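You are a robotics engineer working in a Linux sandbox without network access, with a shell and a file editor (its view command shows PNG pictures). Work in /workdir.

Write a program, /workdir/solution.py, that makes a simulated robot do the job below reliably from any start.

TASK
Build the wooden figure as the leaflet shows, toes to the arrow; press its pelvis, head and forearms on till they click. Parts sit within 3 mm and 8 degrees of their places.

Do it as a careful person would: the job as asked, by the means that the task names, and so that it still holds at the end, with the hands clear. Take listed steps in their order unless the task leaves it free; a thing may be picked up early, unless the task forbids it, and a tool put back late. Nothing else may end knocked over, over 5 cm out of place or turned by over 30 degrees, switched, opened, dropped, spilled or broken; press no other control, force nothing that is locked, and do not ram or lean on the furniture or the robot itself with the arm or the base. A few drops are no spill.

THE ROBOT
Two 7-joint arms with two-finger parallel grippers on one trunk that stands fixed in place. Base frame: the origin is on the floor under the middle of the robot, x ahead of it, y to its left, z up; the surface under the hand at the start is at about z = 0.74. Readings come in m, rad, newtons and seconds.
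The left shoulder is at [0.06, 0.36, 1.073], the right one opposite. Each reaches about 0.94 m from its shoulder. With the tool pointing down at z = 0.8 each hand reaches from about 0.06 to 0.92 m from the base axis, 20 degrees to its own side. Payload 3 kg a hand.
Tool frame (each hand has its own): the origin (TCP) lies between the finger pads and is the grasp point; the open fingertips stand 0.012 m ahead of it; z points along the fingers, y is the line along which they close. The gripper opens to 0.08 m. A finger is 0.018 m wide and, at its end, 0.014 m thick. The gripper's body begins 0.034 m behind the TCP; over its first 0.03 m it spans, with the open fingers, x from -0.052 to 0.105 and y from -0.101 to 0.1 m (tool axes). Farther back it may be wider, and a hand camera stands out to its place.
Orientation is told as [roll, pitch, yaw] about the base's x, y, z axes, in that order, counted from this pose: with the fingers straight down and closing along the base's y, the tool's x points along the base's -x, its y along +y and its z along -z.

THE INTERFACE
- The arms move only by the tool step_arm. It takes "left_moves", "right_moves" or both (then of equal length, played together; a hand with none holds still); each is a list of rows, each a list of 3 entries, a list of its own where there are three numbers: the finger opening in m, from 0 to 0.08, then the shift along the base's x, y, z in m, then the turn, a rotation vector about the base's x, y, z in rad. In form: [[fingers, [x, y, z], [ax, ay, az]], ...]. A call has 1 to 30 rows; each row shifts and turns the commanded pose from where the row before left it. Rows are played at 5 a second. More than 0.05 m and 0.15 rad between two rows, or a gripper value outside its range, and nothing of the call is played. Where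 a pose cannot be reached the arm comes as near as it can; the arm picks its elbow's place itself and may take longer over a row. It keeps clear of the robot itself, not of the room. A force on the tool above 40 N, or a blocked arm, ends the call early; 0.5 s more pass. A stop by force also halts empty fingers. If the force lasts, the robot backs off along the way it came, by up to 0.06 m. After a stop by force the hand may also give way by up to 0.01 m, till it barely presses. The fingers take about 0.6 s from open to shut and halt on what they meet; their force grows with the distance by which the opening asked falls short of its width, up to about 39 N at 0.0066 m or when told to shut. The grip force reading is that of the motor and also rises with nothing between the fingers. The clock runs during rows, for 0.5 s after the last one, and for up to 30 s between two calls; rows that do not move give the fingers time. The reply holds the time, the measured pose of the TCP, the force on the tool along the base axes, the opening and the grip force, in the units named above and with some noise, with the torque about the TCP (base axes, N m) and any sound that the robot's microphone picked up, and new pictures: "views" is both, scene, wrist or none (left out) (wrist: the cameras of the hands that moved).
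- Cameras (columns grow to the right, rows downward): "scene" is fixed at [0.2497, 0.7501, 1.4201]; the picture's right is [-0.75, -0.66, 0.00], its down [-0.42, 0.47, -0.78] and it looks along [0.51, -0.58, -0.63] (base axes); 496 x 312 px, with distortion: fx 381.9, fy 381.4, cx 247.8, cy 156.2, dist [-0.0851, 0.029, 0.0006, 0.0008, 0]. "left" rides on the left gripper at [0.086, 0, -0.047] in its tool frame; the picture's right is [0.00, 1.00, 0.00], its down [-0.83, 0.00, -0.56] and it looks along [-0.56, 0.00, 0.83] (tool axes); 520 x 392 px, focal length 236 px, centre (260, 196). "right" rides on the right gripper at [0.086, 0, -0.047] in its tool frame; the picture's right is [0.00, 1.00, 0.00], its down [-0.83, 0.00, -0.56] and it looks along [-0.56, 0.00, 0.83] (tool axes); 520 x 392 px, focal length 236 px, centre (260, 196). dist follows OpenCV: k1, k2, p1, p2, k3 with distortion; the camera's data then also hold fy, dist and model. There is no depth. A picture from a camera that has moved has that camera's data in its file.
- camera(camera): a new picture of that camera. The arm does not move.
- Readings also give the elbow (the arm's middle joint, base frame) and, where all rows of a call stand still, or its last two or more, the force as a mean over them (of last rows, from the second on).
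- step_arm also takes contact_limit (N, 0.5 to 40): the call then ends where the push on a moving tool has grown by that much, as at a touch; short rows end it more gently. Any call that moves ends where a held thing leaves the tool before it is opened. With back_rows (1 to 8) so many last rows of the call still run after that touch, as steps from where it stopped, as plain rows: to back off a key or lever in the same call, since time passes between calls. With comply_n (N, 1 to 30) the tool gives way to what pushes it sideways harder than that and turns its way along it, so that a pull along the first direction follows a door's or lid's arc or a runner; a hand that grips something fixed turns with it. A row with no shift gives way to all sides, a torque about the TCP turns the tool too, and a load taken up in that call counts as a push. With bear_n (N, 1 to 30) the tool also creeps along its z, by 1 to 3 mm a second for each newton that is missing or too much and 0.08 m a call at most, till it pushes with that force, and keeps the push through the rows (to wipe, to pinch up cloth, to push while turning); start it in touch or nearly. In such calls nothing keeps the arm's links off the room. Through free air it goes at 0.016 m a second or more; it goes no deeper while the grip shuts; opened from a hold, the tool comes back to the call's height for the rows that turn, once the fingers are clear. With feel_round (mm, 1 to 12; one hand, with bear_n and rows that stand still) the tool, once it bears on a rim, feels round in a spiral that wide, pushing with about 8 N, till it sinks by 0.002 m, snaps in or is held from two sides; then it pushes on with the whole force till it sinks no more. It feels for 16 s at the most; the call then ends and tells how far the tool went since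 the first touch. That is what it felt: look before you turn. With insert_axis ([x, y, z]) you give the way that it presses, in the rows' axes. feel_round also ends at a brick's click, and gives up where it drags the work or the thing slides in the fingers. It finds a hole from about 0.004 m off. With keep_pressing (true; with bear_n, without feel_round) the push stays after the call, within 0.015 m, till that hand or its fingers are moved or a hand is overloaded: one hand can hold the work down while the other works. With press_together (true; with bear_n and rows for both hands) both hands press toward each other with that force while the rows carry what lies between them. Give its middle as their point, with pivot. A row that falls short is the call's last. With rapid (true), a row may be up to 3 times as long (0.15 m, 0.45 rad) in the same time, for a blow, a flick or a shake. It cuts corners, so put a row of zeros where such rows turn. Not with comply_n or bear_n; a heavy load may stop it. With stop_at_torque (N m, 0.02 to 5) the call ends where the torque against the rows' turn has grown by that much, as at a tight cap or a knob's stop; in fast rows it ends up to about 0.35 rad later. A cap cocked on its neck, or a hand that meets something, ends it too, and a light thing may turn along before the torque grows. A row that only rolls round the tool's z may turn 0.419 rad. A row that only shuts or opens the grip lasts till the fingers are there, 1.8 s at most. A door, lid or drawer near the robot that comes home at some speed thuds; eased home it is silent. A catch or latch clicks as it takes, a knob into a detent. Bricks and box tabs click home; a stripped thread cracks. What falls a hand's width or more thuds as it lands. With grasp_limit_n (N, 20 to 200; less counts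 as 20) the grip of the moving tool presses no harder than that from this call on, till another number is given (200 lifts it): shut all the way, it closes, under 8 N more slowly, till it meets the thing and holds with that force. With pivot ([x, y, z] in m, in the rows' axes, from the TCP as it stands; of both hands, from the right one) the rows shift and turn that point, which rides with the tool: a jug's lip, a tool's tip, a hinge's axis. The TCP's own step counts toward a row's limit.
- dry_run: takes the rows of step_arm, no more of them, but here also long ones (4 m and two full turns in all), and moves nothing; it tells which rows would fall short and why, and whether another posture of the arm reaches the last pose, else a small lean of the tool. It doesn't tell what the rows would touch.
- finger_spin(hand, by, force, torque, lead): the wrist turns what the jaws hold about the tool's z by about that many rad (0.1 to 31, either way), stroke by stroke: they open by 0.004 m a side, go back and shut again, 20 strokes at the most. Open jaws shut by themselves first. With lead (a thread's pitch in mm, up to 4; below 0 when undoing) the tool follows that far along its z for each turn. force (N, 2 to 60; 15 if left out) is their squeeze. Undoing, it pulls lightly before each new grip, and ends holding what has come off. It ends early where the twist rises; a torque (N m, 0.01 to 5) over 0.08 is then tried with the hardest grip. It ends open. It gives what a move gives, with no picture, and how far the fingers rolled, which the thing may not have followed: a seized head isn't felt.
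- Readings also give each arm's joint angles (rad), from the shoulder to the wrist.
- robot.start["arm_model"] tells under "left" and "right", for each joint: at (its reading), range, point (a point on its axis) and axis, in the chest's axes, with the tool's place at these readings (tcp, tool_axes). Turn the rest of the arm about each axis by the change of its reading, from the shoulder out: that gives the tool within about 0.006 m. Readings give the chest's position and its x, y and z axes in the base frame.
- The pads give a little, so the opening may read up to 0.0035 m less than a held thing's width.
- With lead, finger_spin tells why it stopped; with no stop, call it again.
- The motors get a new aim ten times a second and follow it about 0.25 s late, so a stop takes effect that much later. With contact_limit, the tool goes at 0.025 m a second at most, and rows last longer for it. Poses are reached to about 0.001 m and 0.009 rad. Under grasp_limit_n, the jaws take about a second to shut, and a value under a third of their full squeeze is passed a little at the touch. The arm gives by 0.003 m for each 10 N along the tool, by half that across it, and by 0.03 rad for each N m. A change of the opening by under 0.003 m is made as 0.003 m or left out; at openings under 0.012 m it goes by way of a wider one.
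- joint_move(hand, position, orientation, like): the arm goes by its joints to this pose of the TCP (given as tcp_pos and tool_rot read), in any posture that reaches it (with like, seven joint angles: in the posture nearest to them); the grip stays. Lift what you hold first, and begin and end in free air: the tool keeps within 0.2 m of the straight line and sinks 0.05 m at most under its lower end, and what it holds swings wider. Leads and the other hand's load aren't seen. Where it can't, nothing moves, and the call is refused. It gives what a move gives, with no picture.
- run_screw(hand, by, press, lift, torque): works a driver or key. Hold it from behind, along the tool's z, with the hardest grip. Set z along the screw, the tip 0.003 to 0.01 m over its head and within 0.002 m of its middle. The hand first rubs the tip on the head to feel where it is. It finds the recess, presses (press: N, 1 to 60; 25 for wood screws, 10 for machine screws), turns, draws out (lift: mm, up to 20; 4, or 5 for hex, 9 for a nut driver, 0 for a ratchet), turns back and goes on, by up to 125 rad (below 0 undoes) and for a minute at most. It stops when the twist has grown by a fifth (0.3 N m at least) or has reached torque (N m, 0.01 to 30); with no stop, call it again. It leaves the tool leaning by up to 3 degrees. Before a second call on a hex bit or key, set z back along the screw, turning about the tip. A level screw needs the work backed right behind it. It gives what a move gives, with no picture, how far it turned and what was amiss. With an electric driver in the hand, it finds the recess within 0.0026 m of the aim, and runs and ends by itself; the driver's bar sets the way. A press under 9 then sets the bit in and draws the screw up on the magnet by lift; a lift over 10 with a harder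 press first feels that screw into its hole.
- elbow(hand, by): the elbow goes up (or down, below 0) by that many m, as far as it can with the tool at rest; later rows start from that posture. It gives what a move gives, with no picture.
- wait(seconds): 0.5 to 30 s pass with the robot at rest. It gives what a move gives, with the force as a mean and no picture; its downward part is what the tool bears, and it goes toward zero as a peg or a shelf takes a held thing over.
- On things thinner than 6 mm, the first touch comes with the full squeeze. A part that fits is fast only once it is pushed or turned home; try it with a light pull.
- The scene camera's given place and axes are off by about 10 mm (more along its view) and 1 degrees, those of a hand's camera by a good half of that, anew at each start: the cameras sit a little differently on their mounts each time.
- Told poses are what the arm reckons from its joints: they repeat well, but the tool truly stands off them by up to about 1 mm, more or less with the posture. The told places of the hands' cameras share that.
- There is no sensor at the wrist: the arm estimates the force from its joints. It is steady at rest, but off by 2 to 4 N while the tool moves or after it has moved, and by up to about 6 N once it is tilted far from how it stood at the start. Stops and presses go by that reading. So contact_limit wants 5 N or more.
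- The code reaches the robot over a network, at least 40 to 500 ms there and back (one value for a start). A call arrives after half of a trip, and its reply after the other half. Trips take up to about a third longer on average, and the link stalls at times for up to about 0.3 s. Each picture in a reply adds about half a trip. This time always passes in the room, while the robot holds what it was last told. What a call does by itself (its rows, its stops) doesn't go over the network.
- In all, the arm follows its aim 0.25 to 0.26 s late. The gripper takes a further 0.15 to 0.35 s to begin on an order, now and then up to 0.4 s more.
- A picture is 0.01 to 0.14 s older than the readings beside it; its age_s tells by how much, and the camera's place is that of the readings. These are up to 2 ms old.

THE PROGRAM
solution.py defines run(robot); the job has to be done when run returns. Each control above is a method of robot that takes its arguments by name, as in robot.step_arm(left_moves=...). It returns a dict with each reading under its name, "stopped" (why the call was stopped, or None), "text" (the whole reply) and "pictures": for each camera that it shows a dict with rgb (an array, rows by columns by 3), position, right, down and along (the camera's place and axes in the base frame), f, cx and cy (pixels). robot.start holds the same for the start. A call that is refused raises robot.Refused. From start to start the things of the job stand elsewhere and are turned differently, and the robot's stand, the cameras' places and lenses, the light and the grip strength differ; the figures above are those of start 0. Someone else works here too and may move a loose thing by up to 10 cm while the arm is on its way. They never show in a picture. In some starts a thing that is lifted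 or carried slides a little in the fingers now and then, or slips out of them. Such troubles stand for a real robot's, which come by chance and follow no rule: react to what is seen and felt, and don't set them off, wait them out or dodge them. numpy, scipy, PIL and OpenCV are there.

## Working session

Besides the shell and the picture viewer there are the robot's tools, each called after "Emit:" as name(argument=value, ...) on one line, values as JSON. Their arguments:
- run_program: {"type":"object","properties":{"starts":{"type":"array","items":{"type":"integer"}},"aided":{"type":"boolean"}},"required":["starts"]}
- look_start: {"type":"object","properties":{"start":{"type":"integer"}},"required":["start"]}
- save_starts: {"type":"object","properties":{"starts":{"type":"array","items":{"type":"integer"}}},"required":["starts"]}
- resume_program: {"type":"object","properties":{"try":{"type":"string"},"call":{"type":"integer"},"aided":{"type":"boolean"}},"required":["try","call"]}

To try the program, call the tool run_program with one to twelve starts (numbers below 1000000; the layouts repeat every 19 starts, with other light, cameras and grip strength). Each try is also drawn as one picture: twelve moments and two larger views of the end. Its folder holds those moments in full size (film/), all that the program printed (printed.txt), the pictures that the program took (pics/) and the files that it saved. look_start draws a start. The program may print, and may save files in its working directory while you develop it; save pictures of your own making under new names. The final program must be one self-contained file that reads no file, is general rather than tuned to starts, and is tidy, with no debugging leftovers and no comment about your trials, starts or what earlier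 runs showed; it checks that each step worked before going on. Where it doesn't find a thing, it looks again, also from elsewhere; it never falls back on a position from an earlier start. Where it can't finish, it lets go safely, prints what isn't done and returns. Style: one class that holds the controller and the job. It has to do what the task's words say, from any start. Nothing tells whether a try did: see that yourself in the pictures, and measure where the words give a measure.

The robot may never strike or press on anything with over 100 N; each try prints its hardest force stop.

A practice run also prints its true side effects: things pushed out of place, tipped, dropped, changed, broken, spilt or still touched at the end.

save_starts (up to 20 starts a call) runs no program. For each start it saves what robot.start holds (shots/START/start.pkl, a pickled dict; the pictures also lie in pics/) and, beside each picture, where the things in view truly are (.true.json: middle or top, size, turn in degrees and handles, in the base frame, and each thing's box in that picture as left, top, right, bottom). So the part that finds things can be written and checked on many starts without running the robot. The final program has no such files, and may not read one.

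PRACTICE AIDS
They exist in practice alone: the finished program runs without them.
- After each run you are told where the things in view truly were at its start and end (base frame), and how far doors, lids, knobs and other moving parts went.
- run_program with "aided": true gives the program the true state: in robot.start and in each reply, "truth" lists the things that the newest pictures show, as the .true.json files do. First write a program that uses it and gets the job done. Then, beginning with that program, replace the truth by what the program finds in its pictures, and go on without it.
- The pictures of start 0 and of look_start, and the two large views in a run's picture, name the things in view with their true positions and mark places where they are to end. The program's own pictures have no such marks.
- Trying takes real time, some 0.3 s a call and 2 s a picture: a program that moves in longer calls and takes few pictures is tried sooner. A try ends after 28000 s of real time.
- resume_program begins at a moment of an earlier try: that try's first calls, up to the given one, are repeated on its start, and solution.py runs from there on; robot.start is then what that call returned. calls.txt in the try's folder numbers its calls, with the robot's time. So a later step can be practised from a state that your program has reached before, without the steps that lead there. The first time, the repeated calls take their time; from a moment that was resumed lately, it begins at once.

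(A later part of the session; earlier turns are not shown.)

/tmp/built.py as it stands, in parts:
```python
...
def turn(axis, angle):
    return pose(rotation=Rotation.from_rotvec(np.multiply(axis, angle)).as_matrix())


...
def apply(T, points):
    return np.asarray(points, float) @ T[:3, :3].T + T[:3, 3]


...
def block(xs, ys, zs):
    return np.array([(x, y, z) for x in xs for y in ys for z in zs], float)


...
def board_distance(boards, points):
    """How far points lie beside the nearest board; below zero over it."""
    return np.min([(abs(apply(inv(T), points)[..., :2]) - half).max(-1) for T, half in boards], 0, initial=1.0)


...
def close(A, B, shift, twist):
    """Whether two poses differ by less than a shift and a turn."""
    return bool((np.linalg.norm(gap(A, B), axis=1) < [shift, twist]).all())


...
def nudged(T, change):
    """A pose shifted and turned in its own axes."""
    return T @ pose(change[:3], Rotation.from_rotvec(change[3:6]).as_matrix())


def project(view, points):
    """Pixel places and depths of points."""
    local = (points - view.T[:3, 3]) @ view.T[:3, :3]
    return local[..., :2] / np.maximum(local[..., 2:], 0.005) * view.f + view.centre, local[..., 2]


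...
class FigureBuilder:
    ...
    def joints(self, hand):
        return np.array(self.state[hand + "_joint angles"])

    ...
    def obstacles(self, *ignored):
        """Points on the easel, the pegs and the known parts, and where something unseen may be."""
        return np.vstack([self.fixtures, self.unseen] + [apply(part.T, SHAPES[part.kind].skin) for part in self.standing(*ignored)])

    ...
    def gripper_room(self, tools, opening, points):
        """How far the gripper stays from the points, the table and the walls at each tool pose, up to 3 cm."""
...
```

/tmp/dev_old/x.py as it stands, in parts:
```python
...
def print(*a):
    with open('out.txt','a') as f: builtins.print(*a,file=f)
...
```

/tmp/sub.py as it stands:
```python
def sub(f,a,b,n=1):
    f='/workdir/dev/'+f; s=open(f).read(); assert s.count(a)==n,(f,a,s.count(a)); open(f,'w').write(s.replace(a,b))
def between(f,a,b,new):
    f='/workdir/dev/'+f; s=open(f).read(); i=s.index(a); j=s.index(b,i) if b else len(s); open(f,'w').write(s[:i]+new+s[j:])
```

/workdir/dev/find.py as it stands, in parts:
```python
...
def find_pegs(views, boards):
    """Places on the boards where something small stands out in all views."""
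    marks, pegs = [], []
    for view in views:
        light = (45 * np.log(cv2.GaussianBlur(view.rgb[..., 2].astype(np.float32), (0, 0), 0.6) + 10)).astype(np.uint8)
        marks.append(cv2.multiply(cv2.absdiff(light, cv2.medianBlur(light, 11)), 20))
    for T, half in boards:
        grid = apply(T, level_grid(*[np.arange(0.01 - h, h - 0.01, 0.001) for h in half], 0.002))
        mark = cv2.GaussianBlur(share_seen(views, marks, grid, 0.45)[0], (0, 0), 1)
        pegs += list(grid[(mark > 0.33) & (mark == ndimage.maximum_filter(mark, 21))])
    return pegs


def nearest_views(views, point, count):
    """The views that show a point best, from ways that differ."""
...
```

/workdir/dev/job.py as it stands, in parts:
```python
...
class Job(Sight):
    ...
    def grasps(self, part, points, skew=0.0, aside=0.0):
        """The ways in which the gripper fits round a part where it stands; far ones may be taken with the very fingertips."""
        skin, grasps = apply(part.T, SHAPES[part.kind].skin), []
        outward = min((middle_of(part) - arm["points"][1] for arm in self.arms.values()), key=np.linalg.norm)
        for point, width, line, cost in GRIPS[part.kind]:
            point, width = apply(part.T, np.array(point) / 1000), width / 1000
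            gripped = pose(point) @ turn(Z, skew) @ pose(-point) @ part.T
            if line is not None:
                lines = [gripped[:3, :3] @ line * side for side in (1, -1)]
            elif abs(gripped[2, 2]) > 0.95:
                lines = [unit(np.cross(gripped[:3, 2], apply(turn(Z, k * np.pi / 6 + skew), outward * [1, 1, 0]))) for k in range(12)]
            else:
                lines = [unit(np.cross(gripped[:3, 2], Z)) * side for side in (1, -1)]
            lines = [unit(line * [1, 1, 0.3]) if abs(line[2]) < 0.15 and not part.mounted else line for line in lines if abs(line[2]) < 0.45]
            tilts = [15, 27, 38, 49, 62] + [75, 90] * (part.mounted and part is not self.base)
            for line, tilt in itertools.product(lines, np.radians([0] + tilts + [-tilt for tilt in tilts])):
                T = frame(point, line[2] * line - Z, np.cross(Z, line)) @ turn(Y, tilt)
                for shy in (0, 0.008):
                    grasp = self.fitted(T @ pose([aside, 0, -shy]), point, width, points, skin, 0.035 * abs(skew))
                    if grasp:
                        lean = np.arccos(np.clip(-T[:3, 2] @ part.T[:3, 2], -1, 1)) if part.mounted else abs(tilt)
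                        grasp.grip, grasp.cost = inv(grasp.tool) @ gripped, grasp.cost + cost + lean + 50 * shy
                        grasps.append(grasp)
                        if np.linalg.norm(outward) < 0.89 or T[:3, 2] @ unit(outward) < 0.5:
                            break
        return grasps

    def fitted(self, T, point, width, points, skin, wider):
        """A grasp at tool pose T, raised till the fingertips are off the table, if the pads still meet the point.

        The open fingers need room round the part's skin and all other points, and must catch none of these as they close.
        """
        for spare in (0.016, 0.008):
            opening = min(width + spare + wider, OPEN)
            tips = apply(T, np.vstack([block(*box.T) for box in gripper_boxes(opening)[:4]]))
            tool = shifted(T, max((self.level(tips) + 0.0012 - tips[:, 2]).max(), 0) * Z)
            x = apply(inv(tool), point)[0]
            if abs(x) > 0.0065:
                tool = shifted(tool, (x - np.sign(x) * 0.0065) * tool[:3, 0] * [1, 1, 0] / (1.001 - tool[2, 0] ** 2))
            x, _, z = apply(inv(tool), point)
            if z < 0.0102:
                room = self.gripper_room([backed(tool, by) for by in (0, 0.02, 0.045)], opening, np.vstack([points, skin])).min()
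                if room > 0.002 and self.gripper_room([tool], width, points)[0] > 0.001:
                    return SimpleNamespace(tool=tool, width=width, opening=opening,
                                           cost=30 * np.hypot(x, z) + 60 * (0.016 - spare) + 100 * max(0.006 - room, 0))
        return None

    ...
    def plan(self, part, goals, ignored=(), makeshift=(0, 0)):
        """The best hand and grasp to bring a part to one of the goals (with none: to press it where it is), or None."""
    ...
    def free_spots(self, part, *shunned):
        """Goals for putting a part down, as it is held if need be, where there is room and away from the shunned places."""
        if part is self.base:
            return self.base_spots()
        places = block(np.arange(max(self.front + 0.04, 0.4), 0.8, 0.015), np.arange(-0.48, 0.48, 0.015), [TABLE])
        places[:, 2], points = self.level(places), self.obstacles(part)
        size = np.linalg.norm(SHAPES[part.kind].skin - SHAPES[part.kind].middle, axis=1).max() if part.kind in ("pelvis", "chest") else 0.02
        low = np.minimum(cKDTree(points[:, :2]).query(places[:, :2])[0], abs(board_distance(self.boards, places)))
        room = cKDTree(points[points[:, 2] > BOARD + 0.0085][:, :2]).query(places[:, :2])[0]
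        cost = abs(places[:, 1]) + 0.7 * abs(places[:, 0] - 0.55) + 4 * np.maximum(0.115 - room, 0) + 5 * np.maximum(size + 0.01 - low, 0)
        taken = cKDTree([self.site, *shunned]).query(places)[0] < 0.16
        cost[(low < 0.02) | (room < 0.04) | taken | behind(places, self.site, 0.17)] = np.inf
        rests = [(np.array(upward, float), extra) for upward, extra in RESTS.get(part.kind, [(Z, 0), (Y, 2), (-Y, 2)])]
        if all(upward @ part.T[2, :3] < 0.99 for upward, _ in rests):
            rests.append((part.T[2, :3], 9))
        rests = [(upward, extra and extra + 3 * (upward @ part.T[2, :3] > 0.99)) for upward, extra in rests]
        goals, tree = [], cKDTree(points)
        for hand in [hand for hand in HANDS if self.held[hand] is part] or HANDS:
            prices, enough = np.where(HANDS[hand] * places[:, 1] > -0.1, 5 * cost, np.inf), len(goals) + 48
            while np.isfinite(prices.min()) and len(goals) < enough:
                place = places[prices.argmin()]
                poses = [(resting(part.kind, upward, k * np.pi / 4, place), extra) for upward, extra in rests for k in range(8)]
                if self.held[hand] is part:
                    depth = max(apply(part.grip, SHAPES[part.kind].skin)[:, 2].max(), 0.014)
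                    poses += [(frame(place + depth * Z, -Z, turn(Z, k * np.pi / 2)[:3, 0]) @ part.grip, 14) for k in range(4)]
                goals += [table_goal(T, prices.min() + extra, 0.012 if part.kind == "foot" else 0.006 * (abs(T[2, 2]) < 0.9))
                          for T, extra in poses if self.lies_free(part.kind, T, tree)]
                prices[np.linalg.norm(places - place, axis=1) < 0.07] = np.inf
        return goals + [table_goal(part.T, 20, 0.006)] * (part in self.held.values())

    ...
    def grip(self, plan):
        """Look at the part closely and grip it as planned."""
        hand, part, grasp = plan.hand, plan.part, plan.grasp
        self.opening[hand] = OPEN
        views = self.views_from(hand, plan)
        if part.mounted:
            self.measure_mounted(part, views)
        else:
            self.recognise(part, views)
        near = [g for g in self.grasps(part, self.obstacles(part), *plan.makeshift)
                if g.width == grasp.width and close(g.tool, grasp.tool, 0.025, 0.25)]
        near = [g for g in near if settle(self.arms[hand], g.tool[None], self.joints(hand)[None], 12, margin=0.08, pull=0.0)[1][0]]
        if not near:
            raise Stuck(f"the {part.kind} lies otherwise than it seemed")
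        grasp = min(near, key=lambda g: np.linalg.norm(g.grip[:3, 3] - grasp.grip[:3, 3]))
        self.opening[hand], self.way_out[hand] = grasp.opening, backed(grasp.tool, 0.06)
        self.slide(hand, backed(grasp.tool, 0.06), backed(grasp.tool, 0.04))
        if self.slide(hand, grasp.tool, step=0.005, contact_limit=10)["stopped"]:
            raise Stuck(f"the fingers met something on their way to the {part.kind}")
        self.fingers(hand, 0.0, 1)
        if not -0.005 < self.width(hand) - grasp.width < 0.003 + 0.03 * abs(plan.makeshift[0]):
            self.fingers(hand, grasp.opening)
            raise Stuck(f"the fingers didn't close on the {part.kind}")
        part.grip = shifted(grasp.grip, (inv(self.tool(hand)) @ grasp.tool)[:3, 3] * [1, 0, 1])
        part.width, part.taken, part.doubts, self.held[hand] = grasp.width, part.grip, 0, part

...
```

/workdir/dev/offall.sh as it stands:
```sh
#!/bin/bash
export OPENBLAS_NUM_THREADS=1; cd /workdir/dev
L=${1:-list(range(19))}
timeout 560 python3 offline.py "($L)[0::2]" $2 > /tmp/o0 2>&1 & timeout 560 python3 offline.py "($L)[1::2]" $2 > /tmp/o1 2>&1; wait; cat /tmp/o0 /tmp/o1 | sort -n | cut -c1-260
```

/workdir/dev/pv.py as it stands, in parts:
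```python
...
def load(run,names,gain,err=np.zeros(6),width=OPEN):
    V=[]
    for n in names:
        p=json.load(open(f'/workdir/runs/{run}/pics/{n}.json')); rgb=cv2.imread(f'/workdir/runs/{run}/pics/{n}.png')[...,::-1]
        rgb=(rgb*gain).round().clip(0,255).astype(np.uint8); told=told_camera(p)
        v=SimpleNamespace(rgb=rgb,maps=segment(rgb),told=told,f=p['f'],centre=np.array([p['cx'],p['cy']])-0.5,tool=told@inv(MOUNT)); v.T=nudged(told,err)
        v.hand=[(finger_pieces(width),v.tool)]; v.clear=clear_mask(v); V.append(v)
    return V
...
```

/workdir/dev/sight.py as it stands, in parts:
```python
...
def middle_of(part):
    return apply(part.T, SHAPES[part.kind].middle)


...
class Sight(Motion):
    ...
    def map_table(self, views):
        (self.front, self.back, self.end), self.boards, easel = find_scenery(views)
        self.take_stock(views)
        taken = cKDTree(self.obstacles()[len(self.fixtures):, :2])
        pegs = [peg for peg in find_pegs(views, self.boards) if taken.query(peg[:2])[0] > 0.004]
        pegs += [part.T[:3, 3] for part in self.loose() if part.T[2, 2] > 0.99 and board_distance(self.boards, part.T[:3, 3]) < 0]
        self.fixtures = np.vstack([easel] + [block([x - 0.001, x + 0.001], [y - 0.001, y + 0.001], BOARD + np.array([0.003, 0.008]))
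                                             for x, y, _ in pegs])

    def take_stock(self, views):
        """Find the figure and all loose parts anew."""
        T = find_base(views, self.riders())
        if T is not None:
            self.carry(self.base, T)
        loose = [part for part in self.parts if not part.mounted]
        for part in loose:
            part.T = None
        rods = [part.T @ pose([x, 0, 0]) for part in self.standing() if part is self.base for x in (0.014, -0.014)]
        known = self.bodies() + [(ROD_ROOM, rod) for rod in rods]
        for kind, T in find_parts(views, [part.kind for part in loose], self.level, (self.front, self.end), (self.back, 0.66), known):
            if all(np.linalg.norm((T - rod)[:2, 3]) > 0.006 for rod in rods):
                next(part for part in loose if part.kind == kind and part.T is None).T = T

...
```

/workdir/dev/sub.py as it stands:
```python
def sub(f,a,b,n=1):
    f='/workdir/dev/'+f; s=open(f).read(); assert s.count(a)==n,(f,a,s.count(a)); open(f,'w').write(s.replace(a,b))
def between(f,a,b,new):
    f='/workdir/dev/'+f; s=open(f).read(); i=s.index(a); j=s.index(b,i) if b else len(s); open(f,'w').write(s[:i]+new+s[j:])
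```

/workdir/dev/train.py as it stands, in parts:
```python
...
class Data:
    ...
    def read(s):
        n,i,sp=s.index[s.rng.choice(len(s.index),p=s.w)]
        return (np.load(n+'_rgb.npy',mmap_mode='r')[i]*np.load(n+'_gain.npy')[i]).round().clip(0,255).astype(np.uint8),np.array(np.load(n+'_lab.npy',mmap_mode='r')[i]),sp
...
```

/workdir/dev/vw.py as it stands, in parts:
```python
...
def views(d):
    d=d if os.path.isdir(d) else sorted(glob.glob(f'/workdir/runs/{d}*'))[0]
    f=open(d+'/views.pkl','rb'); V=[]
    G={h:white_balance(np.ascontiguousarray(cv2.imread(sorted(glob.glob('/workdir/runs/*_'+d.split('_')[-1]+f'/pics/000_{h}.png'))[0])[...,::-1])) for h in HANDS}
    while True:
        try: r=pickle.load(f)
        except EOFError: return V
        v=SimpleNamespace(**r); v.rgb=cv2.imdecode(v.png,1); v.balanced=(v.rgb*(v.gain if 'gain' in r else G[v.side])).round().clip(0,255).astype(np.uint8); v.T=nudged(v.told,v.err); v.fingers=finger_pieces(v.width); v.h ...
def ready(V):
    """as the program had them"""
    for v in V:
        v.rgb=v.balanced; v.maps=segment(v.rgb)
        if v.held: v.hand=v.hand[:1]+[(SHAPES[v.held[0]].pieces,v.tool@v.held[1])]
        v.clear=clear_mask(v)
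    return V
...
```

```bash
cd /workdir/dev; export OPENBLAS_NUM_THREADS=1; cat > gw.py <<'E'
"""grip width reading minus nominal, by kind"""
import pickle,glob,re,collections,numpy as np
R=collections.defaultdict(list)
for run in sorted(glob.glob('/workdir/runs/03[2-9]_*')+glob.glob('/workdir/runs/04[2-9]_*')):
    try: f=open(run+'/joints.pkl','rb')
    except: continue
    J={}
    while True:
        try: r=pickle.load(f); J[r['n']]=r
        except EOFError: break
    G=re.findall(r'c(\d+) grip ([a-z ]+) (left|right) at.* w(\d+)\+',open(run+'/out.txt').read())
    for k,(c,kind,h,w) in enumerate(G):
        end=int(G[k+1][0]) if k+1<len(G) else 10**6
        for n in range(int(c)+1,min(int(c)+16,end+1)):
            r=J.get(n)
            if r and r['control']=='step_arm' and r['args'].get(h+'_moves',[[1]])[0][0]==0 and len(r['args'][h+'_moves'])<=2:
                L=dict(l.split(': ',1) for l in r['text'].splitlines() if ': ' in l)
                R[kind,int(w)].append((float(L[h+'_grip_width'])*1000-int(w),float(L[h+'_grasp_force']),run[-11:],c)); break
for k,v in sorted(R.items()):
    v.sort(); d=[x[0] for x in v]; print(k,len(v),np.round([d[0],np.median(d)],1),[(round(a,1),round(b),c[-3:]) for a,b,c,_ in v[-3:]])
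E
python3 gw.py
```

```text
('base', 4) 2 [0.8 0.8] [(0.8, 26, 't85'), (0.9, 22, '104')]
('base', 32) 26 [0.8 0.9] [(1.0, 35, 't81'), (1.0, 35, 't98'), (1.1, 28, 't92')]
('chest', 5) 2 [-1.2 -1.2] [(-1.2, 35, 't81'), (-1.1, 26, '100')]
('chest', 32) 20 [-1.6 -1.1] [(-0.8, 22, '104'), (-0.8, 23, 't93'), (-0.8, 27, 't92')]
('foot', 18) 46 [-0.6 -0.3] [(-0.1, 27, 't92'), (-0.1, 27, 't92'), (-0.1, 27, 't92')]
('foot', 45) 5 [-0.9 -0.5] [(-0.5, 27, '105'), (-0.5, 27, 't92'), (-0.4, 23, '102')]
('foot', 47) 1 [-0.6 -0.6] [(-0.6, 27, 't92')]
('forearm', 8) 37 [-0.6 -0.4] [(-0.2, 45, 't83'), (-0.1, 23, '102'), (-0.1, 24, 't96')]
('forearm', 12) 10 [-0.8  0.5] [(0.9, 25, 't99'), (1.0, 24, 't96'), (1.1, 26, 't85')]
('head', 29) 25 [-2.9 -2.4] [(-2.2, 32, '101'), (-2.1, 23, 't93'), (-2.1, 25, 't99')]
('head', 41) 2 [-0.8 -0.7] [(-0.8, 39, 't94'), (-0.7, 22, '102')]
('knee', 18) 41 [-18.   -2.4] [(-1.7, 26, 't85'), (-1.7, 39, 't94'), (-1.6, 28, '105')]
('neck', 17) 21 [-2.  -1.1] [(-0.9, 37, 't97'), (-0.8, 24, 't96'), (-0.7, 25, 't99')]
('pelvis', 6) 2 [-0.7 -0.6] [(-0.7, 22, '104'), (-0.6, 26, 't85')]
('pelvis', 52) 25 [-1.7 -1.4] [(-1.2, 27, '105'), (-1.2, 32, '101'), (-1.1, 23, 't93')]
('shin', 20) 46 [-1.8 -0.9] [(-0.4, 25, 't99'), (-0.4, 26, '100'), (-0.3, 23, 't93')]
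('thigh', 24) 46 [-2.2 -1. ] [(-0.5, 34, 't84'), (-0.4, 22, '104'), (-0.4, 27, 't92')]
('thigh', 58) 1 [0. 0.] [(0.0, 24, 't96')]
('upper arm', 17) 41 [-1.8 -1.1] [(-0.6, 37, 't97'), (-0.4, 25, 't96'), (-0.3, 35, 't95')]
('upper arm', 18) 1 [-2.1 -2.1] [(-2.1, 34, 't84')]
('waist', 26) 23 [-3.7 -2.3] [(-1.7, 22, '104'), (-1.4, 26, 't85'), (0.3, 27, '105')]
```

```bash
cd /workdir/dev; export OPENBLAS_NUM_THREADS=1; cat > pg.py <<'E'
import pickle,glob,numpy as np
from job import *
from builtins import print
im=np.full((560,1120,3),255,np.uint8); sizes=[]
for run in sorted(glob.glob('/workdir/runs/0[2-4]*_start*/scene.pkl')):
    s=pickle.load(open(run,'rb')); f=s['fixtures']; f=f[(abs(f[:,2]-BOARD-0.008)<1e-6)]
    if len(f)%4: continue
    p=f.reshape(-1,4,3).mean(1)
    for T,half in s['boards']:
        q=apply(inv(T),p); q=q[(abs(q[:,:2])<half).all(1)][:,:2]; half=np.array(half)
        if half[0]<half[1]: q=q[:,::-1]; half=half[::-1]
        side=int(T[1,3]<0); sizes.append((side,*np.round(half*2000)))
        for x,y in q: cv2.circle(im,(int(280+560*side+x*2400),int(280+y*2400)),2,(0,0,0),-1)
cv2.imwrite('/workdir/v/a.png',im); S=np.array(sizes); print([ (S[S[:,0]==k].min(0),np.median(S[S[:,0]==k],0),S[S[:,0]==k].max(0),(S[:,0]==k).sum()) for k in (0,1)])
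E
python3 pg.py
```

```text
[(array([  0., 191., 132.]), array([  0., 194., 134.]), array([  0., 195., 136.]), np.int64(33)), (array([  1., 234., 212.]), array([  1., 234., 214.]), array([  1., 237., 217.]), np.int64(33))]
```

View /workdir/v/a.png

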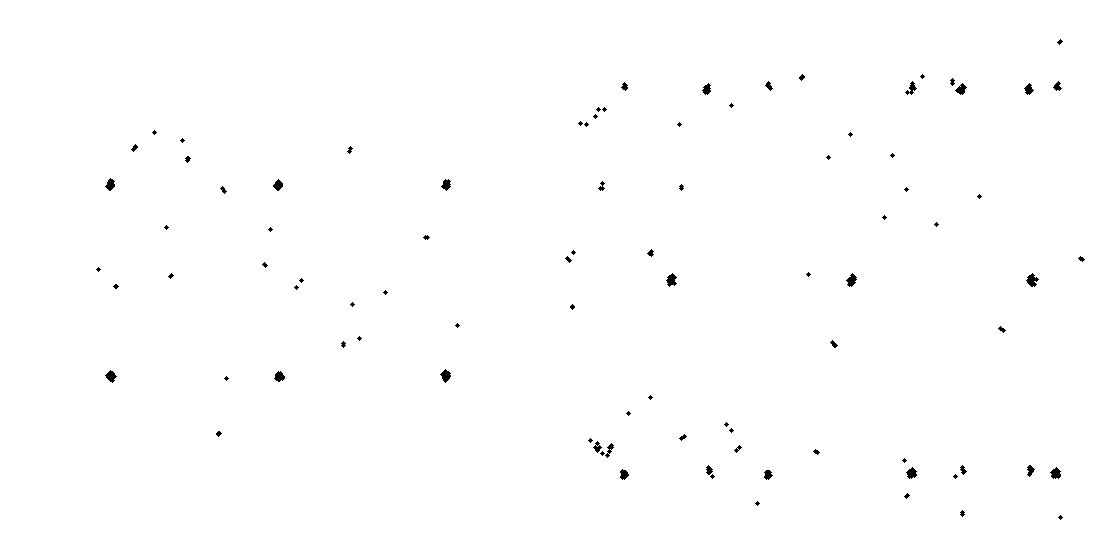

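```bash
cd /workdir/dev; export OPENBLAS_NUM_THREADS=1; cat > pg.py <<'E'
import pickle,glob,numpy as np
from job import *
from builtins import print
px=lambda x,y,s:((x-280-560*s)/2400,(y-280)/2400)
P=[np.array([px(x,y,0) for x in (111,279,446) for y in (185,376)]),
   np.array([px(x,y,1) for x,y in ((624,474),(768,474),(912,474),(1056,474),(671,280),(852,280),(1032,280),(707,89),(961,89),(1029,89))])]
for run in sorted(glob.glob('/workdir/runs/0[2-4]*_start*/scene.pkl')):
    s=pickle.load(open(run,'rb')); f=s['fixtures']; f=f[(abs(f[:,2]-BOARD-0.008)<1e-6)]
    p=f.reshape(-1,4,3).mean(1); out=[]
    for T,half in s['boards']:
        q=apply(inv(T),p); q=q[(abs(q[:,:2])<half).all(1)][:,:2]; half=np.array(half)
        if half[0]<half[1]: q=q[:,::-1]
        side=int(T[1,3]<0)
        d=min((cKDTree(q*m).query(P[side])[0] for m in ((1,1),(1,-1),(-1,1),(-1,-1))),key=lambda d:(d>0.003).sum())
        out+=[(side,int(k),round(1000*d[k])) for k in np.nonzero(d>0.0025)[0]]
    if out: print(run[-22:-10],out)
E
python3 pg.py
```

```text
/023_start62 [(1, 8, 4), (1, 9, 23)]
/023_start65 [(1, 4, 14)]Traceback (most recent call last):
  File "/workdir/dev/pg.py", line 9, in <module>
    p=f.reshape(-1,4,3).mean(1); out=[]
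      ~~~~~~~~~^^^^^^^^
ValueError: cannot reshape array of size 537 into shape (4,3)
```

```bash
cd /workdir/dev; export OPENBLAS_NUM_THREADS=1; sed -i 's/    p=f.reshape(-1,4,3).mean(1); out=\[\]/    f=f[board_distance(s["boards"],f)<0]; p=f; out=[]/; s/d>0.003/d>0.004/; s/d>0.0025/d>0.003/' pg.py; python3 pg.py
```

```text
/023_start62 [(1, 9, 22)]
/023_start65 [(1, 4, 13)]
/025_start71 [(1, 4, 16)]
/026_start72 [(1, 8, 16)]
/026_start73 [(1, 4, 74), (1, 8, 17)]
/026_start74 [(1, 2, 58)]
/027_start74 [(1, 2, 59)]
/032_start74 [(1, 2, 59)]
/032_start81 [(1, 8, 3), (1, 9, 22)]
/032_start84 [(1, 4, 12)]
/042_start92 [(1, 8, 16)]
/042_start93 [(1, 2, 59)]
044_start103 [(1, 4, 13)]
044_start105 [(1, 3, 54)]
```

```bash
cd /workdir/dev; export OPENBLAS_NUM_THREADS=1; sed -n 1,58p find.py | cut -c1-200; cat > pg2.py <<'E'
import pickle,glob,numpy as np
from job import *
from builtins import print
for sy in (1,-1):
  P=np.array([(x,sy*y,0) for x,y in ((-90,80),(-30,80),(30,80),(90,80),(-70,0),(5,0),(80,0),(-55,-80),(50,-80),(79,-80))])/1000
  R=[];N=[]
  for run in sorted(glob.glob('/workdir/runs/04*_start*/scene.pkl')):
    s=pickle.load(open(run,'rb')); f=s['fixtures']; f=f[(abs(f[:,2]-BOARD-0.008)<1e-6)]; f=f[board_distance(s["boards"],f)<0]; p=f[len(f)%4:].reshape(-1,4,3).mean(1)
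    T,half=max(s['boards'],key=lambda b:np.prod(b[1]))
    qs=[apply(inv(T@turn(Z,k*np.pi/2)),p)*[1,1,0] for k in range(4)]
    q=max(qs,key=lambda q:(cKDTree(q).query(P)[0]<0.004).sum()); d,i=cKDTree(q).query(P); N.append(int((d<0.004).sum())); R.append(np.where(d[:,None]<0.004,q[i],np.nan))
  print(sy,N,np.nanmedian(R,0)[:,:2].ravel()*1000,np.nanstd(R,0)[:,:2].max(1)*1000)
E
python3 pg2.py 2>&1 | grep -v -i warn
```

```text
from vision import *
from scipy import ndimage
from scipy.optimize import linear_sum_assignment

# The ways of their own that may point up when parts rest on the table; an overturned foot tips onto its instep.
UPWARD = {"foot": (Z, 0.32 * Y - Z, X, -X), "shin": (Z, -Z, Y), "knee": (Z, Y, Y + Z), "thigh": (Z, -Z, Y), "pelvis": (Z, Y),
          "waist": (Z, Y, Y + Z), "chest": (Z, -Z, Y), "neck": (Z, Y), "head": (Z, Y), "upper arm": (Z, Y), "forearm": (Z, Y, X)}
REVERSIBLE = ("knee", "waist", "neck")


def share_seen(views, masks, points, reach=0.6):
    """For a grid of points, the mean of the views' masks (0 to 255) where they show them, and how many do."""
    total, count = np.zeros((2,) + points.shape[:2], np.float32)
    for view, mask in zip(views, masks):
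        pixels, depth = project(view, points)
        seen = sample(view.clear, pixels) * (depth > 0.02) * (depth < reach)
        total += seen * sample(mask, pixels).astype(np.float32) / 255
        count += seen
    return total / np.maximum(count, 1), count


def level_grid(xs, ys, z):
    return block(xs, ys, [z]).reshape(len(xs), len(ys), 3)


def regions(mask, grid, least):
    """Corner points, on the grid, of the mask's regions of more than so many cells; the largest first."""
    mask = cv2.morphologyEx(mask.astype(np.uint8), cv2.MORPH_OPEN, np.ones((7, 7)))
    contours = sorted(cv2.findContours(mask, cv2.RETR_EXTERNAL, cv2.CHAIN_APPROX_SIMPLE)[0], key=cv2.contourArea)[::-1]
    return [grid[c[:, 0, 1], c[:, 0, 0], :2].astype(np.float32) for c in contours if cv2.contourArea(c) > least]


def find_scenery(views):
    """The table's edges, the peg boards (pose and half sizes) and points on the leaflet's easel."""
    xs, ys = np.arange(0.2, 1.35, 0.002), np.arange(-0.85, 0.7, 0.002)
    grid = level_grid(xs, ys, (TABLE + BOARD) / 2)
    masks = np.array([np.array(colours(view.rgb)) & (view.maps[WOOD] < 100) for view in views], np.uint8) * 255
    table, board, paper = [share_seen(views, masks[:, k], grid, 0.9)[0] > 0.6 for k in range(3)]
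    across, along = xs[table[:, abs(ys) < 0.45].mean(1) > 0.25], ys[table.mean(0) > 0.15]
    front, back, right = across.min(), across.max(), along.min()
    inside = (grid[..., 0] > front) & (grid[..., 0] < back) & (grid[..., 1] > right)
    boards = []
    for region in regions(board & inside, grid, 3000):
        middle, size, angle = cv2.minAreaRect(region)
        boards.append((pose([*middle, BOARD]) @ turn(Z, np.radians(angle)), np.array(size) / 2 + 0.003))
    easel = [np.zeros((0, 3))]
    for region in regions(paper & inside, grid, 8000)[:1]:
        corners = cv2.approxPolyDP(cv2.convexHull(region), 0.008, True)[:, 0]
        edges = np.roll(corners, -1, 0) - corners
        lower = edges[:, 1].argmin()
        T = frame([*corners[lower], TABLE], Z, [*edges[lower], 0])
        points = block(np.arange(-0.01, np.linalg.norm(edges[lower]) + 0.015, 0.008), np.arange(0, 0.24, 0.008), np.arange(0, 0.26, 0.008))
        top = np.minimum(2.0 * points[:, 1] + 0.008, 0.25)
        shell = (points[:, 2] > top - 0.016) | (points[:, 0] == points[0, 0]) | (points[:, 0] == points[-1, 0])
        easel.append(apply(T, points[shell & (points[:, 2] <= top)]))
    return (front, back, right), boards, np.vstack(easel)


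  print(sy,N,np.nanmedian(R,0)[:,:2].ravel()*1000,np.nanstd(R,0)[:,:2].max(1)*1000)
  var = nanvar(a, axis=axis, dtype=dtype, out=out, ddof=ddof,
1 [9, 9, 10, 10, 10, 10, 10, 10, 10, 9, 10, 9, 10, 10] [-89.69372411  80.59881116 -29.58904722  80.6812219   30.15663147
  80.25023103  90.00001281  80.92850006 -69.99999464   0.5531705
   5.00001484   0.40170076  80.00001383   0.23831698 -54.9999899
 -79.01166761  50.99999994 -79.4468295   79.00000265 -79.74690151] [0.48873237 0.42556414 0.65949665 0.51103183 0.69670452 0.61523565
 0.68308407 0.88512363 0.94038707 0.6747844 ]
-1 [5, 3, 6, 4, 4, 5, 4, 4, 4, 4, 5, 3, 5, 4] [-90.00001383 -80.95259196 -30.07832316 -80.23831698  29.58904722
 -80.56057191  89.69372411 -80.49543446 -70.09205198   0.77658418
   4.40794802   0.27658418  79.90794802   0.77658418 -51.40834561
  79.99998623  53.39875987  80.3984566           nan          nan] [0.52834909 0.6601639  0.45622024 0.51138734 0.90794808 0.59205192
 0.22341368 0.45289765 1.37514046        nan]
```

```bash
cd /workdir/dev; export OPENBLAS_NUM_THREADS=1; python3 - <<'E'
from sub import *
sub('find.py','''REVERSIBLE = ("knee", "waist", "neck")
''','''REVERSIBLE = ("knee", "waist", "neck")
# The patterns of pegs that the boards carry, in mm from a board's middle.
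PEGS = [[(x, y, 0) for y in (-40, 40) for x in (-70, 0, 70)],
        [(x, y, 0) for y, xs in ((80, (-90, -30, 30, 90)), (0, (-70, 5, 80)), (-80, (-55, 51, 79))) for x in xs]]
''')
sub('find.py','''    """Places on the boards where something small stands out in all views."""''','''    """The pegs, hidden ones too: on each board, the pattern that fits the places where something small stands out in all views."""''')
sub('find.py','''        pegs += list(grid[(mark > 0.33) & (mark == ndimage.maximum_filter(mark, 21))])
''','''        seen = np.vstack([grid[(mark > 0.33) & (mark == ndimage.maximum_filter(mark, 21))] - 0.002 * Z, T[:3, 3]])
        patterns = [apply(T @ turn(Z, k * np.pi / 2), np.array(pattern) / 1000) for pattern in PEGS for k in range(4)]
        pattern = max(patterns, key=lambda pattern: np.mean(cKDTree(seen).query(pattern)[0] < 0.005))
        misses = seen[cKDTree(seen).query(pattern)[1]] - pattern
        pegs += list(pattern + np.median(misses * (np.linalg.norm(misses, axis=1, keepdims=True) < 0.005), 0))
''')
between('sight.py','''        taken = cKDTree(self.obstacles()[len(self.fixtures)''','''    def take_stock''','''        self.fixtures = np.vstack([easel] + [block([x - 0.001, x + 0.001], [y - 0.001, y + 0.001], BOARD + np.array([0.003, 0.008]))
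                                             for x, y, _ in find_pegs(views, self.boards)])

''')
sub('job.py','''< 0.003 + 0.03 * abs(plan.makeshift[0])''','''< 0.002 + 0.03 * abs(plan.makeshift[0])''')
E
grep -n "def map_table" -A8 sight.py; cat > pg3.py <<'E'
import sys,pickle,glob
from vw import *
import find
from job import *
from builtins import print
ims=[]
for r in sys.argv[1:]:
    V=views(r); E={v.side:v.err for v in V}
    for v in V: v.T=nudged(v.told,E[v.side])
    vs=ready(V[:16]); s=pickle.load(open(glob.glob(f'/workdir/runs/{r}*/scene.pkl')[0],'rb'))
    pegs=np.array(find_pegs(vs,s['boards'])); f=s['fixtures']; f=f[(abs(f[:,2]-BOARD-0.008)<1e-6)]; f=f[board_distance(s["boards"],f)<0]; p=f[len(f)%4:].reshape(-1,4,3).mean(1)
    print(r,len(pegs),np.round(cKDTree(p[:,:2]).query(pegs[:,:2])[0]*1000,1))
    c=pegs[pegs[:,1]<0].mean(0); v=nearest_views(vs,c,1)[0]; im=cv2.resize(v.rgb[...,::-1],None,fx=3,fy=3)
    for z in (0,0.008):
        for q in project(v,pegs+z*Z)[0]: cv2.circle(im,tuple(np.round(q*3+1).astype(int)),2,(0,0,255),-1)
    x,y=np.clip(project(v,c)[0]*3-[390,330],0,[780,516]).astype(int); ims.append(im[y:y+660,x:x+780])
cv2.imwrite('/workdir/v/a.png',np.hstack(ims[:2]))
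E
python3 pg3.py 044_start103 044_start105 042_start92 042_start93 044_start98
```

```text
126:    def map_table(self, views):
127-        (self.front, self.back, self.end), self.boards, easel = find_scenery(views)
128-        self.take_stock(views)
129-        self.fixtures = np.vstack([easel] + [block([x - 0.001, x + 0.001], [y - 0.001, y + 0.001], BOARD + np.array([0.003, 0.008]))
130-                                             for x, y, _ in find_pegs(views, self.boards)])
131-
132-    def take_stock(self, views):
133-        """Find the figure and all loose parts anew."""
134-        T = find_base(views, self.riders())
044_start103 16 [ 0.4  0.6  1.   0.  15.5  0.   0.   0.   0.   0.   1.1  0.5  1.1  1.1  1.5  2.1]
044_start105 16 [ 1.3  1.5  1.  54.6  1.   1.   0.   0.   0.   0.   0.   0.   1.   0.   0.   1. ]
042_start92 16 [ 1.   0.8  0.5  0.5  0.5  0.5  0.5  1.  18.5  0.5  0.   0.   1.   1.   1.   0. ]
042_start93 16 [ 0.3  0.2 60.   1.   1.   1.   0.   1.   0.   1.   0.5  0.5  0.5  0.5  0.5  0.5]
044_start98 16 [0.5 0.4 1.  0.  1.  0.  0.  0.  0.  0.  0.5 0.5 0.5 0.5 1.1 1.1]
```

View /workdir/v/a.png

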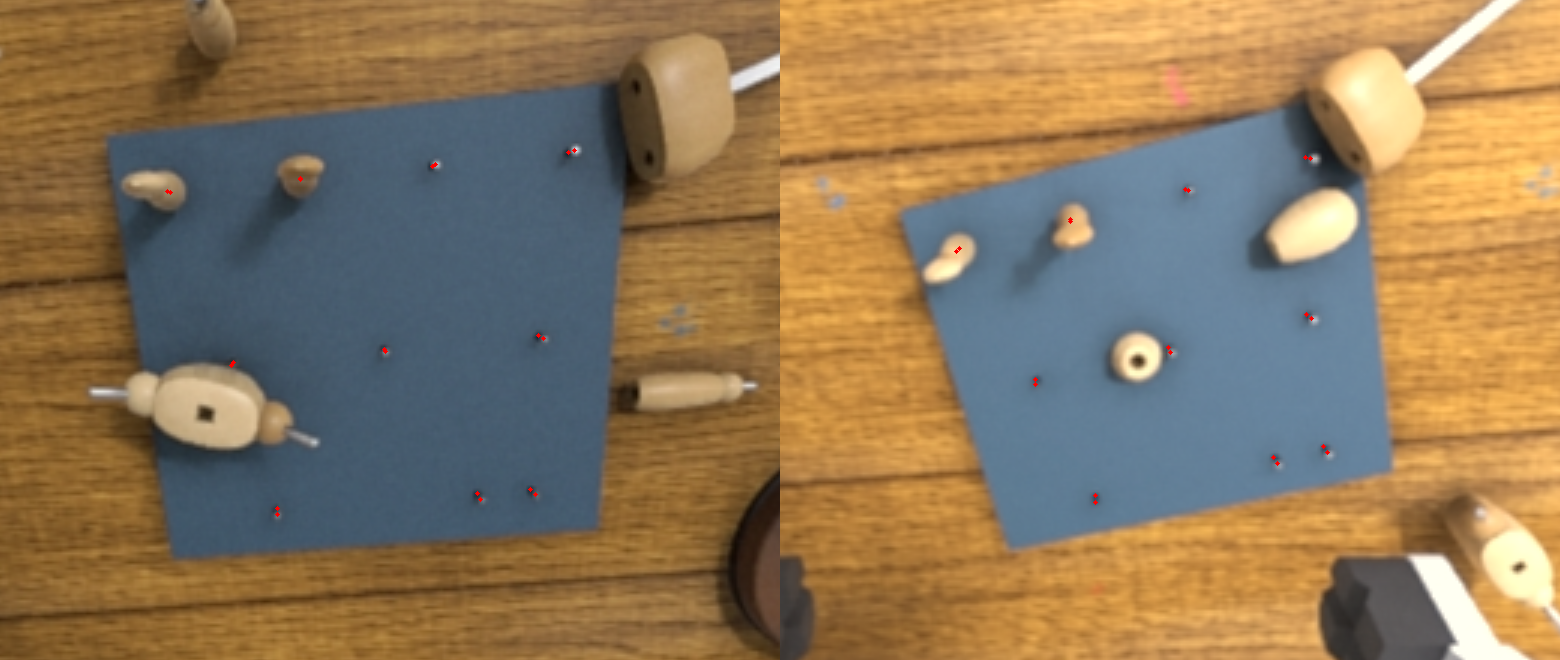

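```bash
cd /workdir/dev; export OPENBLAS_NUM_THREADS=1; cat > pg4.py <<'E'
from vw import *
from job import *
from builtins import print
import glob
V=views('044_start105'); E={v.side:v.err for v in V}
for v in V: v.T=nudged(v.told,E[v.side])
s=pickle.load(open(glob.glob(f'/workdir/runs/044_start105*/scene.pkl')[0],'rb'))
pegs=np.array(find_pegs(ready(V[:16]),s['boards'])); ims=[]
for i in (133,134,135):
    v=V[i]
    for p in pegs:
        q,d=project(v,p)
        if 0<d<0.17 and 25<q[0]<495 and 25<q[1]<330 and len(ims)<12:
            x0,y0=(q-25).astype(int); im=cv2.resize(v.rgb[y0:y0+50,x0:x0+50,::-1],None,fx=5,fy=5,interpolation=cv2.INTER_CUBIC)
            for z in (0,4,8,12): cv2.circle(im,tuple(np.round((project(v,p+z*Z/1000)[0]-[x0,y0]+0.5)*5).astype(int)),2,(0,0,255),-1)
            ims.append(im)
ims+=[ims[0]*0]*(12-len(ims)); cv2.imwrite('/workdir/v/a.png',np.vstack([np.hstack(ims[:6]),np.hstack(ims[6:])]))
E
python3 pg4.py && echo ok
```

```text
ok
```

View /workdir/v/a.png

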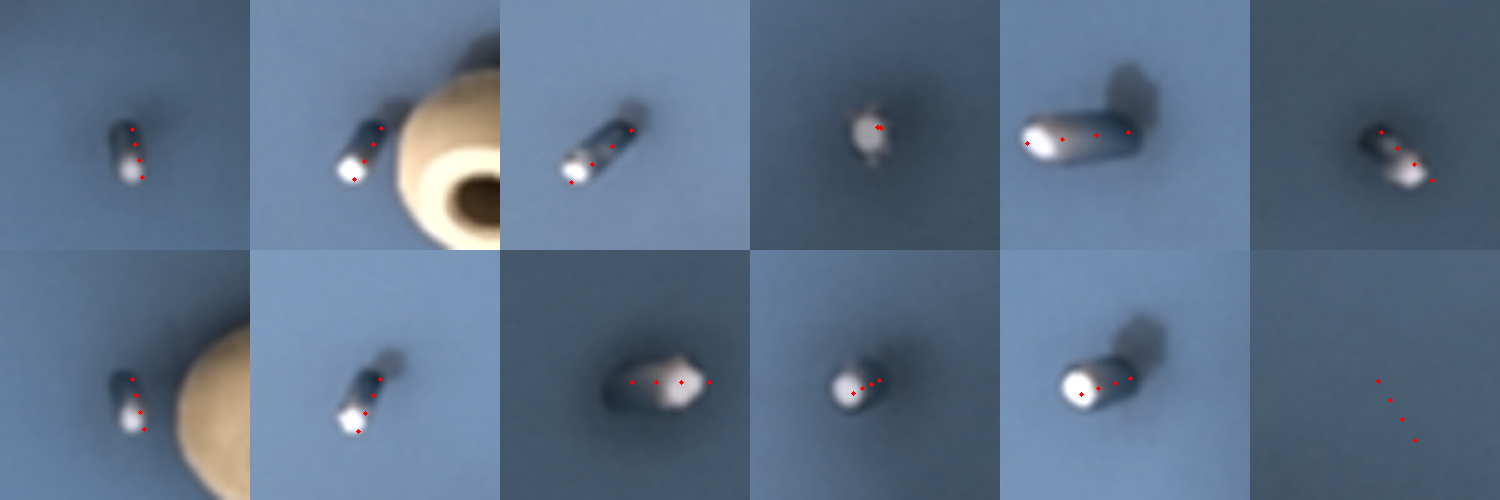

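```bash
cd /workdir/dev; export OPENBLAS_NUM_THREADS=1; grep -n "0.0085\|BOARD + " *.py | grep -v "^pg\|^t[0-9]" | cut -c1-170; python3 - <<'E'
from sub import *
between('sight.py','''        self.fixtures = np.vstack([easel]''','''    def take_stock''','''        skin = block([-1.5, 1.5], [-1.5, 1.5], [3, 9.5]) / 1000
        self.fixtures = np.vstack([easel] + [peg + skin for peg in find_pegs(views, self.boards)])

''')
sub('job.py','BOARD + 0.0085','BOARD + 0.01')
sub('job.py','if room > 0.002 and self.gripper_room([tool], width, points)[0] > 0.001:','if room > 0.002 and self.gripper_room([tool], width, points)[0] > 0.002:')
E
sed -n 1,71p offline.py | cut -c1-250
```

```text
job.py:254:        room = cKDTree(points[points[:, 2] > BOARD + 0.0085][:, :2]).query(places[:, :2])[0]
sight.py:129:        self.fixtures = np.vstack([easel] + [block([x - 0.001, x + 0.001], [y - 0.001, y + 0.001], BOARD + np.array([0.003, 0.008]))
"""kinematic dry run of the whole job on stored scenes: offline.py 'layouts' [jitter seed]"""
import sys,pickle,time,os,glob,traceback
import job,sight
from job import *
np.set_printoptions(precision=2,suppress=True,linewidth=200)
def make_scenes():
    import data; from collect import unpack
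    for d in data.RUNS:
        n=int(d.split('start')[1])%19; f=f'/workdir/scenes/{n}.pkl'
        if os.path.exists(f): continue
        old=not os.path.exists(d+'/data.pkl'); st=pickle.load(open(d+('/log.pkl' if old else '/data.pkl'),'rb'))[0]
        st={k:v for k,v in st.items() if k not in('pictures','truth')}
        V=[v for v in data.load(d)[0] if v.survey]; data.seg(V,'/workdir/dev/net.pkl'); j=Job(SimpleNamespace(start=st)); j.map_table(V)
        print(n,[p.kind for p in j.parts if p.T is None],[p.kind for p in j.standing() if p.T[2,2]<0.95],np.round([j.front,j.back,j.end],2),flush=True)
        pickle.dump({'start':st,'T':[p.T for p in j.parts],**{k:getattr(j,k) for k in('boards','fixtures','front','back','end')}},open(f,'wb'))
class Off(Job):
    def __init__(s,sc,verbose):
        super().__init__(SimpleNamespace(start=sc['start'],Refused=KeyError)); s.n=0; s.out=[]; s.verbose=verbose; s.expect=0
        for k in('boards','fixtures','front','back','end'): setattr(s,k,sc[k])
        for p,T in zip(s.parts,sc['T']): p.T=T
    def say(s,*a):
        s.out.append(' '.join(map(str,a)))
        if s.verbose: print(*a,flush=True)
    def put(s,h,T,q):
        q,met=settle(s.arms[h],T[None],np.array(q)[None],10,margin=0.03,pull=0.0)
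        if not met[0]: s.say('!unreach',h)
        s.state.update({h+'_tcp_pos':T[:3,3],h+'_tool_rot':euler(T[:3,:3]),h+'_joint angles':q[0]})
    def call(s,c,**a):
        s.n+=1
        if c=='joint_move': s.put(a['hand'],pose(a['position'],Rotation.from_euler('xyz',a['orientation']).as_matrix()@TOOL_DOWN),a['like'])
        for h in HANDS:
            if h+'_moves' in a:
                T=s.tool(h); assert len(a[h+'_moves'])<=30
                for w,d,r in a[h+'_moves']:
                    assert np.linalg.norm(d)<=0.05 and np.linalg.norm(r)<=0.15
                    T=pose(T[:3,3]+d,Rotation.from_rotvec(r).as_matrix()@T[:3,:3])
                s.put(h,T,s.joints(h)); s.state[h+'_grip_width']=w or (s.held[h].width if s.held[h] else s.expect)
        return {'stopped':None,'text':''}
    def look(s,h,*g,**k): return s.slide(h,*g) if g else s.fingers(h,s.opening[h],1)
    def recognise(s,*a): pass
    def measure_mounted(s,*a): pass
    def sits(s,*a): return True
    def explore(s): pass
    def search(s): s.in_doubt=False
    def press(s,hand,seat,clicks): s.clicks=clicks
    def foot_angle(s,seat):
        s.views_of(apply(home_of(seat),[0,-0.01,0.008]),2,0.9); return seat.side*gap(home_of(seat),seat.part.T)[1][2]
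    def nudge(s,seat,a,b): super().nudge(seat,a,b); seat.part.T=home_of(seat)@turn(Z,seat.side*b)
    def grip(s,p):
        s.expect=p.grasp.width
        if s.verbose: print(f'{s.n} grip {p.part.kind} {p.hand} {p.part.T[:3,3]} w{s.expect} tilt{np.degrees(np.arccos(-p.grasp.tool[2,2].clip(-1,1))):.0f} cost{p.cost:.1f}',flush=True)
        super().grip(p)
    def put_down(s,h,g):
        if s.held[h] is s.base: s.say('B')
        p=s.held[h]; super().put_down(h,g)
        if s.verbose: print('   put with up',p.T[2,:3])
        if p.kind=='foot' and -0.5<p.T[2,2]<-0.2: p.T=resting('foot',X*np.sign(p.T[2,0]),np.arctan2(p.T[1,1],p.T[0,1]),np.append(middle_of(p)[:2],s.level(p.T[:3,3])))
        if p.kind=='foot' and p.T[2,2]>0.4: p.T=frame([*p.T[:2,3],s.level(p.T[:3,3])],Z,p.T[:3,0]) if 0 else resting('foot',Z,np.arctan2(p.T[1,1],p.T[0,1])+np.pi/2,np.append(middle_of(p)[:2],s.level(p.T[:3,3])))
    def set_aside(s,p,*a,**k):
        r=super().set_aside(p,*a,**k); s.say('+' if r else 'NO',p.kind); return r
def main():
    job.fit=lambda k,T,*a,**kw:(T,1,100); job.print=lambda t:t.startswith('Not') and print(t[:100])
    for n in eval(sys.argv[1]):
        o=Off(pickle.load(open(f'/workdir/scenes/{n}.pkl','rb')),'-v' in sys.argv); t=time.time()
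        Stuck.__init__=lambda self,*a:(Exception.__init__(self,*a),o.say('!!',*a))[0]
        o.persist=lambda step,*a,tries:Job.persist(o,step,*a,tries=2)
        o.build(); r='ok' if all(s.part for s in o.seats.values()) else 'FAIL'
        print(n,r,o.n,f'{time.time()-t:.0f}s site{o.site[:2]}','; '.join(o.out)[:400],flush=True)
if __name__=='__main__':
    os.makedirs('/workdir/scenes',exist_ok=True)
    make_scenes() if sys.argv[1]=='make' else main()
```

```bash
cd /workdir/dev; export OPENBLAS_NUM_THREADS=1; cat > pg5.py <<'E'
import pickle,glob
from job import *
from builtins import print
for fn in sorted(glob.glob('/workdir/scenes/*.pkl')):
    s=pickle.load(open(fn,'rb')); f=s['fixtures']; on=(board_distance(s['boards'],f)<0)&((abs(f[:,2]-BOARD-0.008)<1e-6)|(abs(f[:,2]-BOARD-0.003)<1e-6))
    seen=f[on]*[1,1,0]+BOARD*Z; pegs=[]; m=[]
    for T,half in s['boards']:
        pats=[apply(T@turn(Z,k*np.pi/2),np.array(p)/1000) for p in PEGS for k in range(4)]
        p=max(pats,key=lambda p:np.mean(cKDTree(seen).query(p)[0]<0.005)); pegs+=list(p); m.append(round(np.mean(cKDTree(seen).query(p)[0]<0.005),1))
    skin=block([-1.5,1.5],[-1.5,1.5],[3,9.5])/1000
    s['fixtures']=np.vstack([f[~on]]+[p+skin for p in pegs]); pickle.dump(s,open(fn,'wb')); print(fn[16:-4],np.array(m),end='; ')
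E
cp -r ../scenes ../scenes_old; python3 pg5.py; echo; ./offall.sh '[10,11,13,14,15,17]'
```

```text
0 [1. 1.]; 1 [1. 1.]; 10 [0.9 1. ]; 11 [1. 1.]; 12 [1. 1.]; 13 [1. 1.]; 14 [0.9 1. ]; 15 [0.9 1. ]; 16 [0.9 1. ]; 17 [0.9 1. ]; 18 [1. 1.]; 2 [1. 1.]; 3 [1. 1.]; 4 [1. 1.]; 5 [0.9 1. ]; 6 [1. 1.]; 7 [1. 1.]; 8 [0.9 1. ]; 9 [1. 1.]; 
10 ok 412 149s site[0.6 0. ] + foot; B
11 ok 435 150s site[0.6 0. ] B; + upper arm
13 ok 453 124s site[0.63 0.  ] + foot; + waist; B
14 ok 431 121s site[ 0.6  -0.03] + foot; B
15 ok 425 133s site[0.6 0. ] + foot; B
17 ok 410 134s site[0.6 0. ] B
```

```bash
cd /workdir/dev; ./offall.sh '[18,0,3,6,9,12]'
```

```text
0 ok 440 185s site[0.6 0. ] + pelvis; + foot; B
3 ok 433 125s site[0.6 0. ] + pelvis; B
6 ok 463 181s site[0.6 0. ] + upper arm; NO head; B; + head; B
9 ok 421 130s site[0.58 0.  ] + neck; B
12 ok 459 144s site[0.6 0. ] + neck; + thigh; B; + foot
18 ok 483 177s site[0.59 0.  ] + waist; + upper arm; B; + upper arm; + head
```

```bash
cd /workdir/dev; ./offall.sh '[16,1,2,4,8,7]'
```

```text
1 ok 471 214s site[0.66 0.  ] NO pelvis; B; + pelvis; B; + thigh
2 ok 422 132s site[0.64 0.  ] B
4 ok 462 151s site[0.63 0.  ] + thigh; + shin; B; + pelvis
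8 ok 467 180s site[0.67 0.  ] + shin; B; + thigh; + foot
16 ok 420 165s site[0.62 0.  ] B
```

```bash
cd /workdir/dev; export OPENBLAS_NUM_THREADS=1; python3 - <<'E'
from sub import *
sub('job.py','''        skin, grasps = apply(part.T, SHAPES[part.kind].skin), []
''','''        skin, grasps = apply(part.T, SHAPES[part.kind].skin), []
        around, beside = np.vstack([points, skin]), points[np.linalg.norm(points - middle_of(part), axis=1) < 0.15]
''')
sub('job.py','''point, width, points, skin, 0.035 * abs(skew))''','''point, width, around, beside, 0.035 * abs(skew))''')
sub('job.py','''def fitted(self, T, point, width, points, skin, wider):''','''def fitted(self, T, point, width, around, beside, wider):''')
sub('job.py','''        The open fingers need room round the part's skin and all other points, and must catch none of these as they close.
''','''        The open gripper has to keep clear of the points around it, and the closing fingers of those beside the part.
''')
sub('job.py','''opening, np.vstack([points, skin])).min()
                if room > 0.002 and self.gripper_room([tool], width, points)[0] > 0.002:''','''opening, around).min()
                if room > 0.002 and self.gripper_room([tool], width, beside)[0] > 0.002:''')
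E
./offall.sh '[7,5]'
```

```text
5 ok 482 282s site[ 0.6  -0.01] + foot; NO chest; B; + chest; B; + thigh
7 ok 485 239s site[ 0.62 -0.02] NO pelvis; B; + pelvis; B; + shin; + head
```

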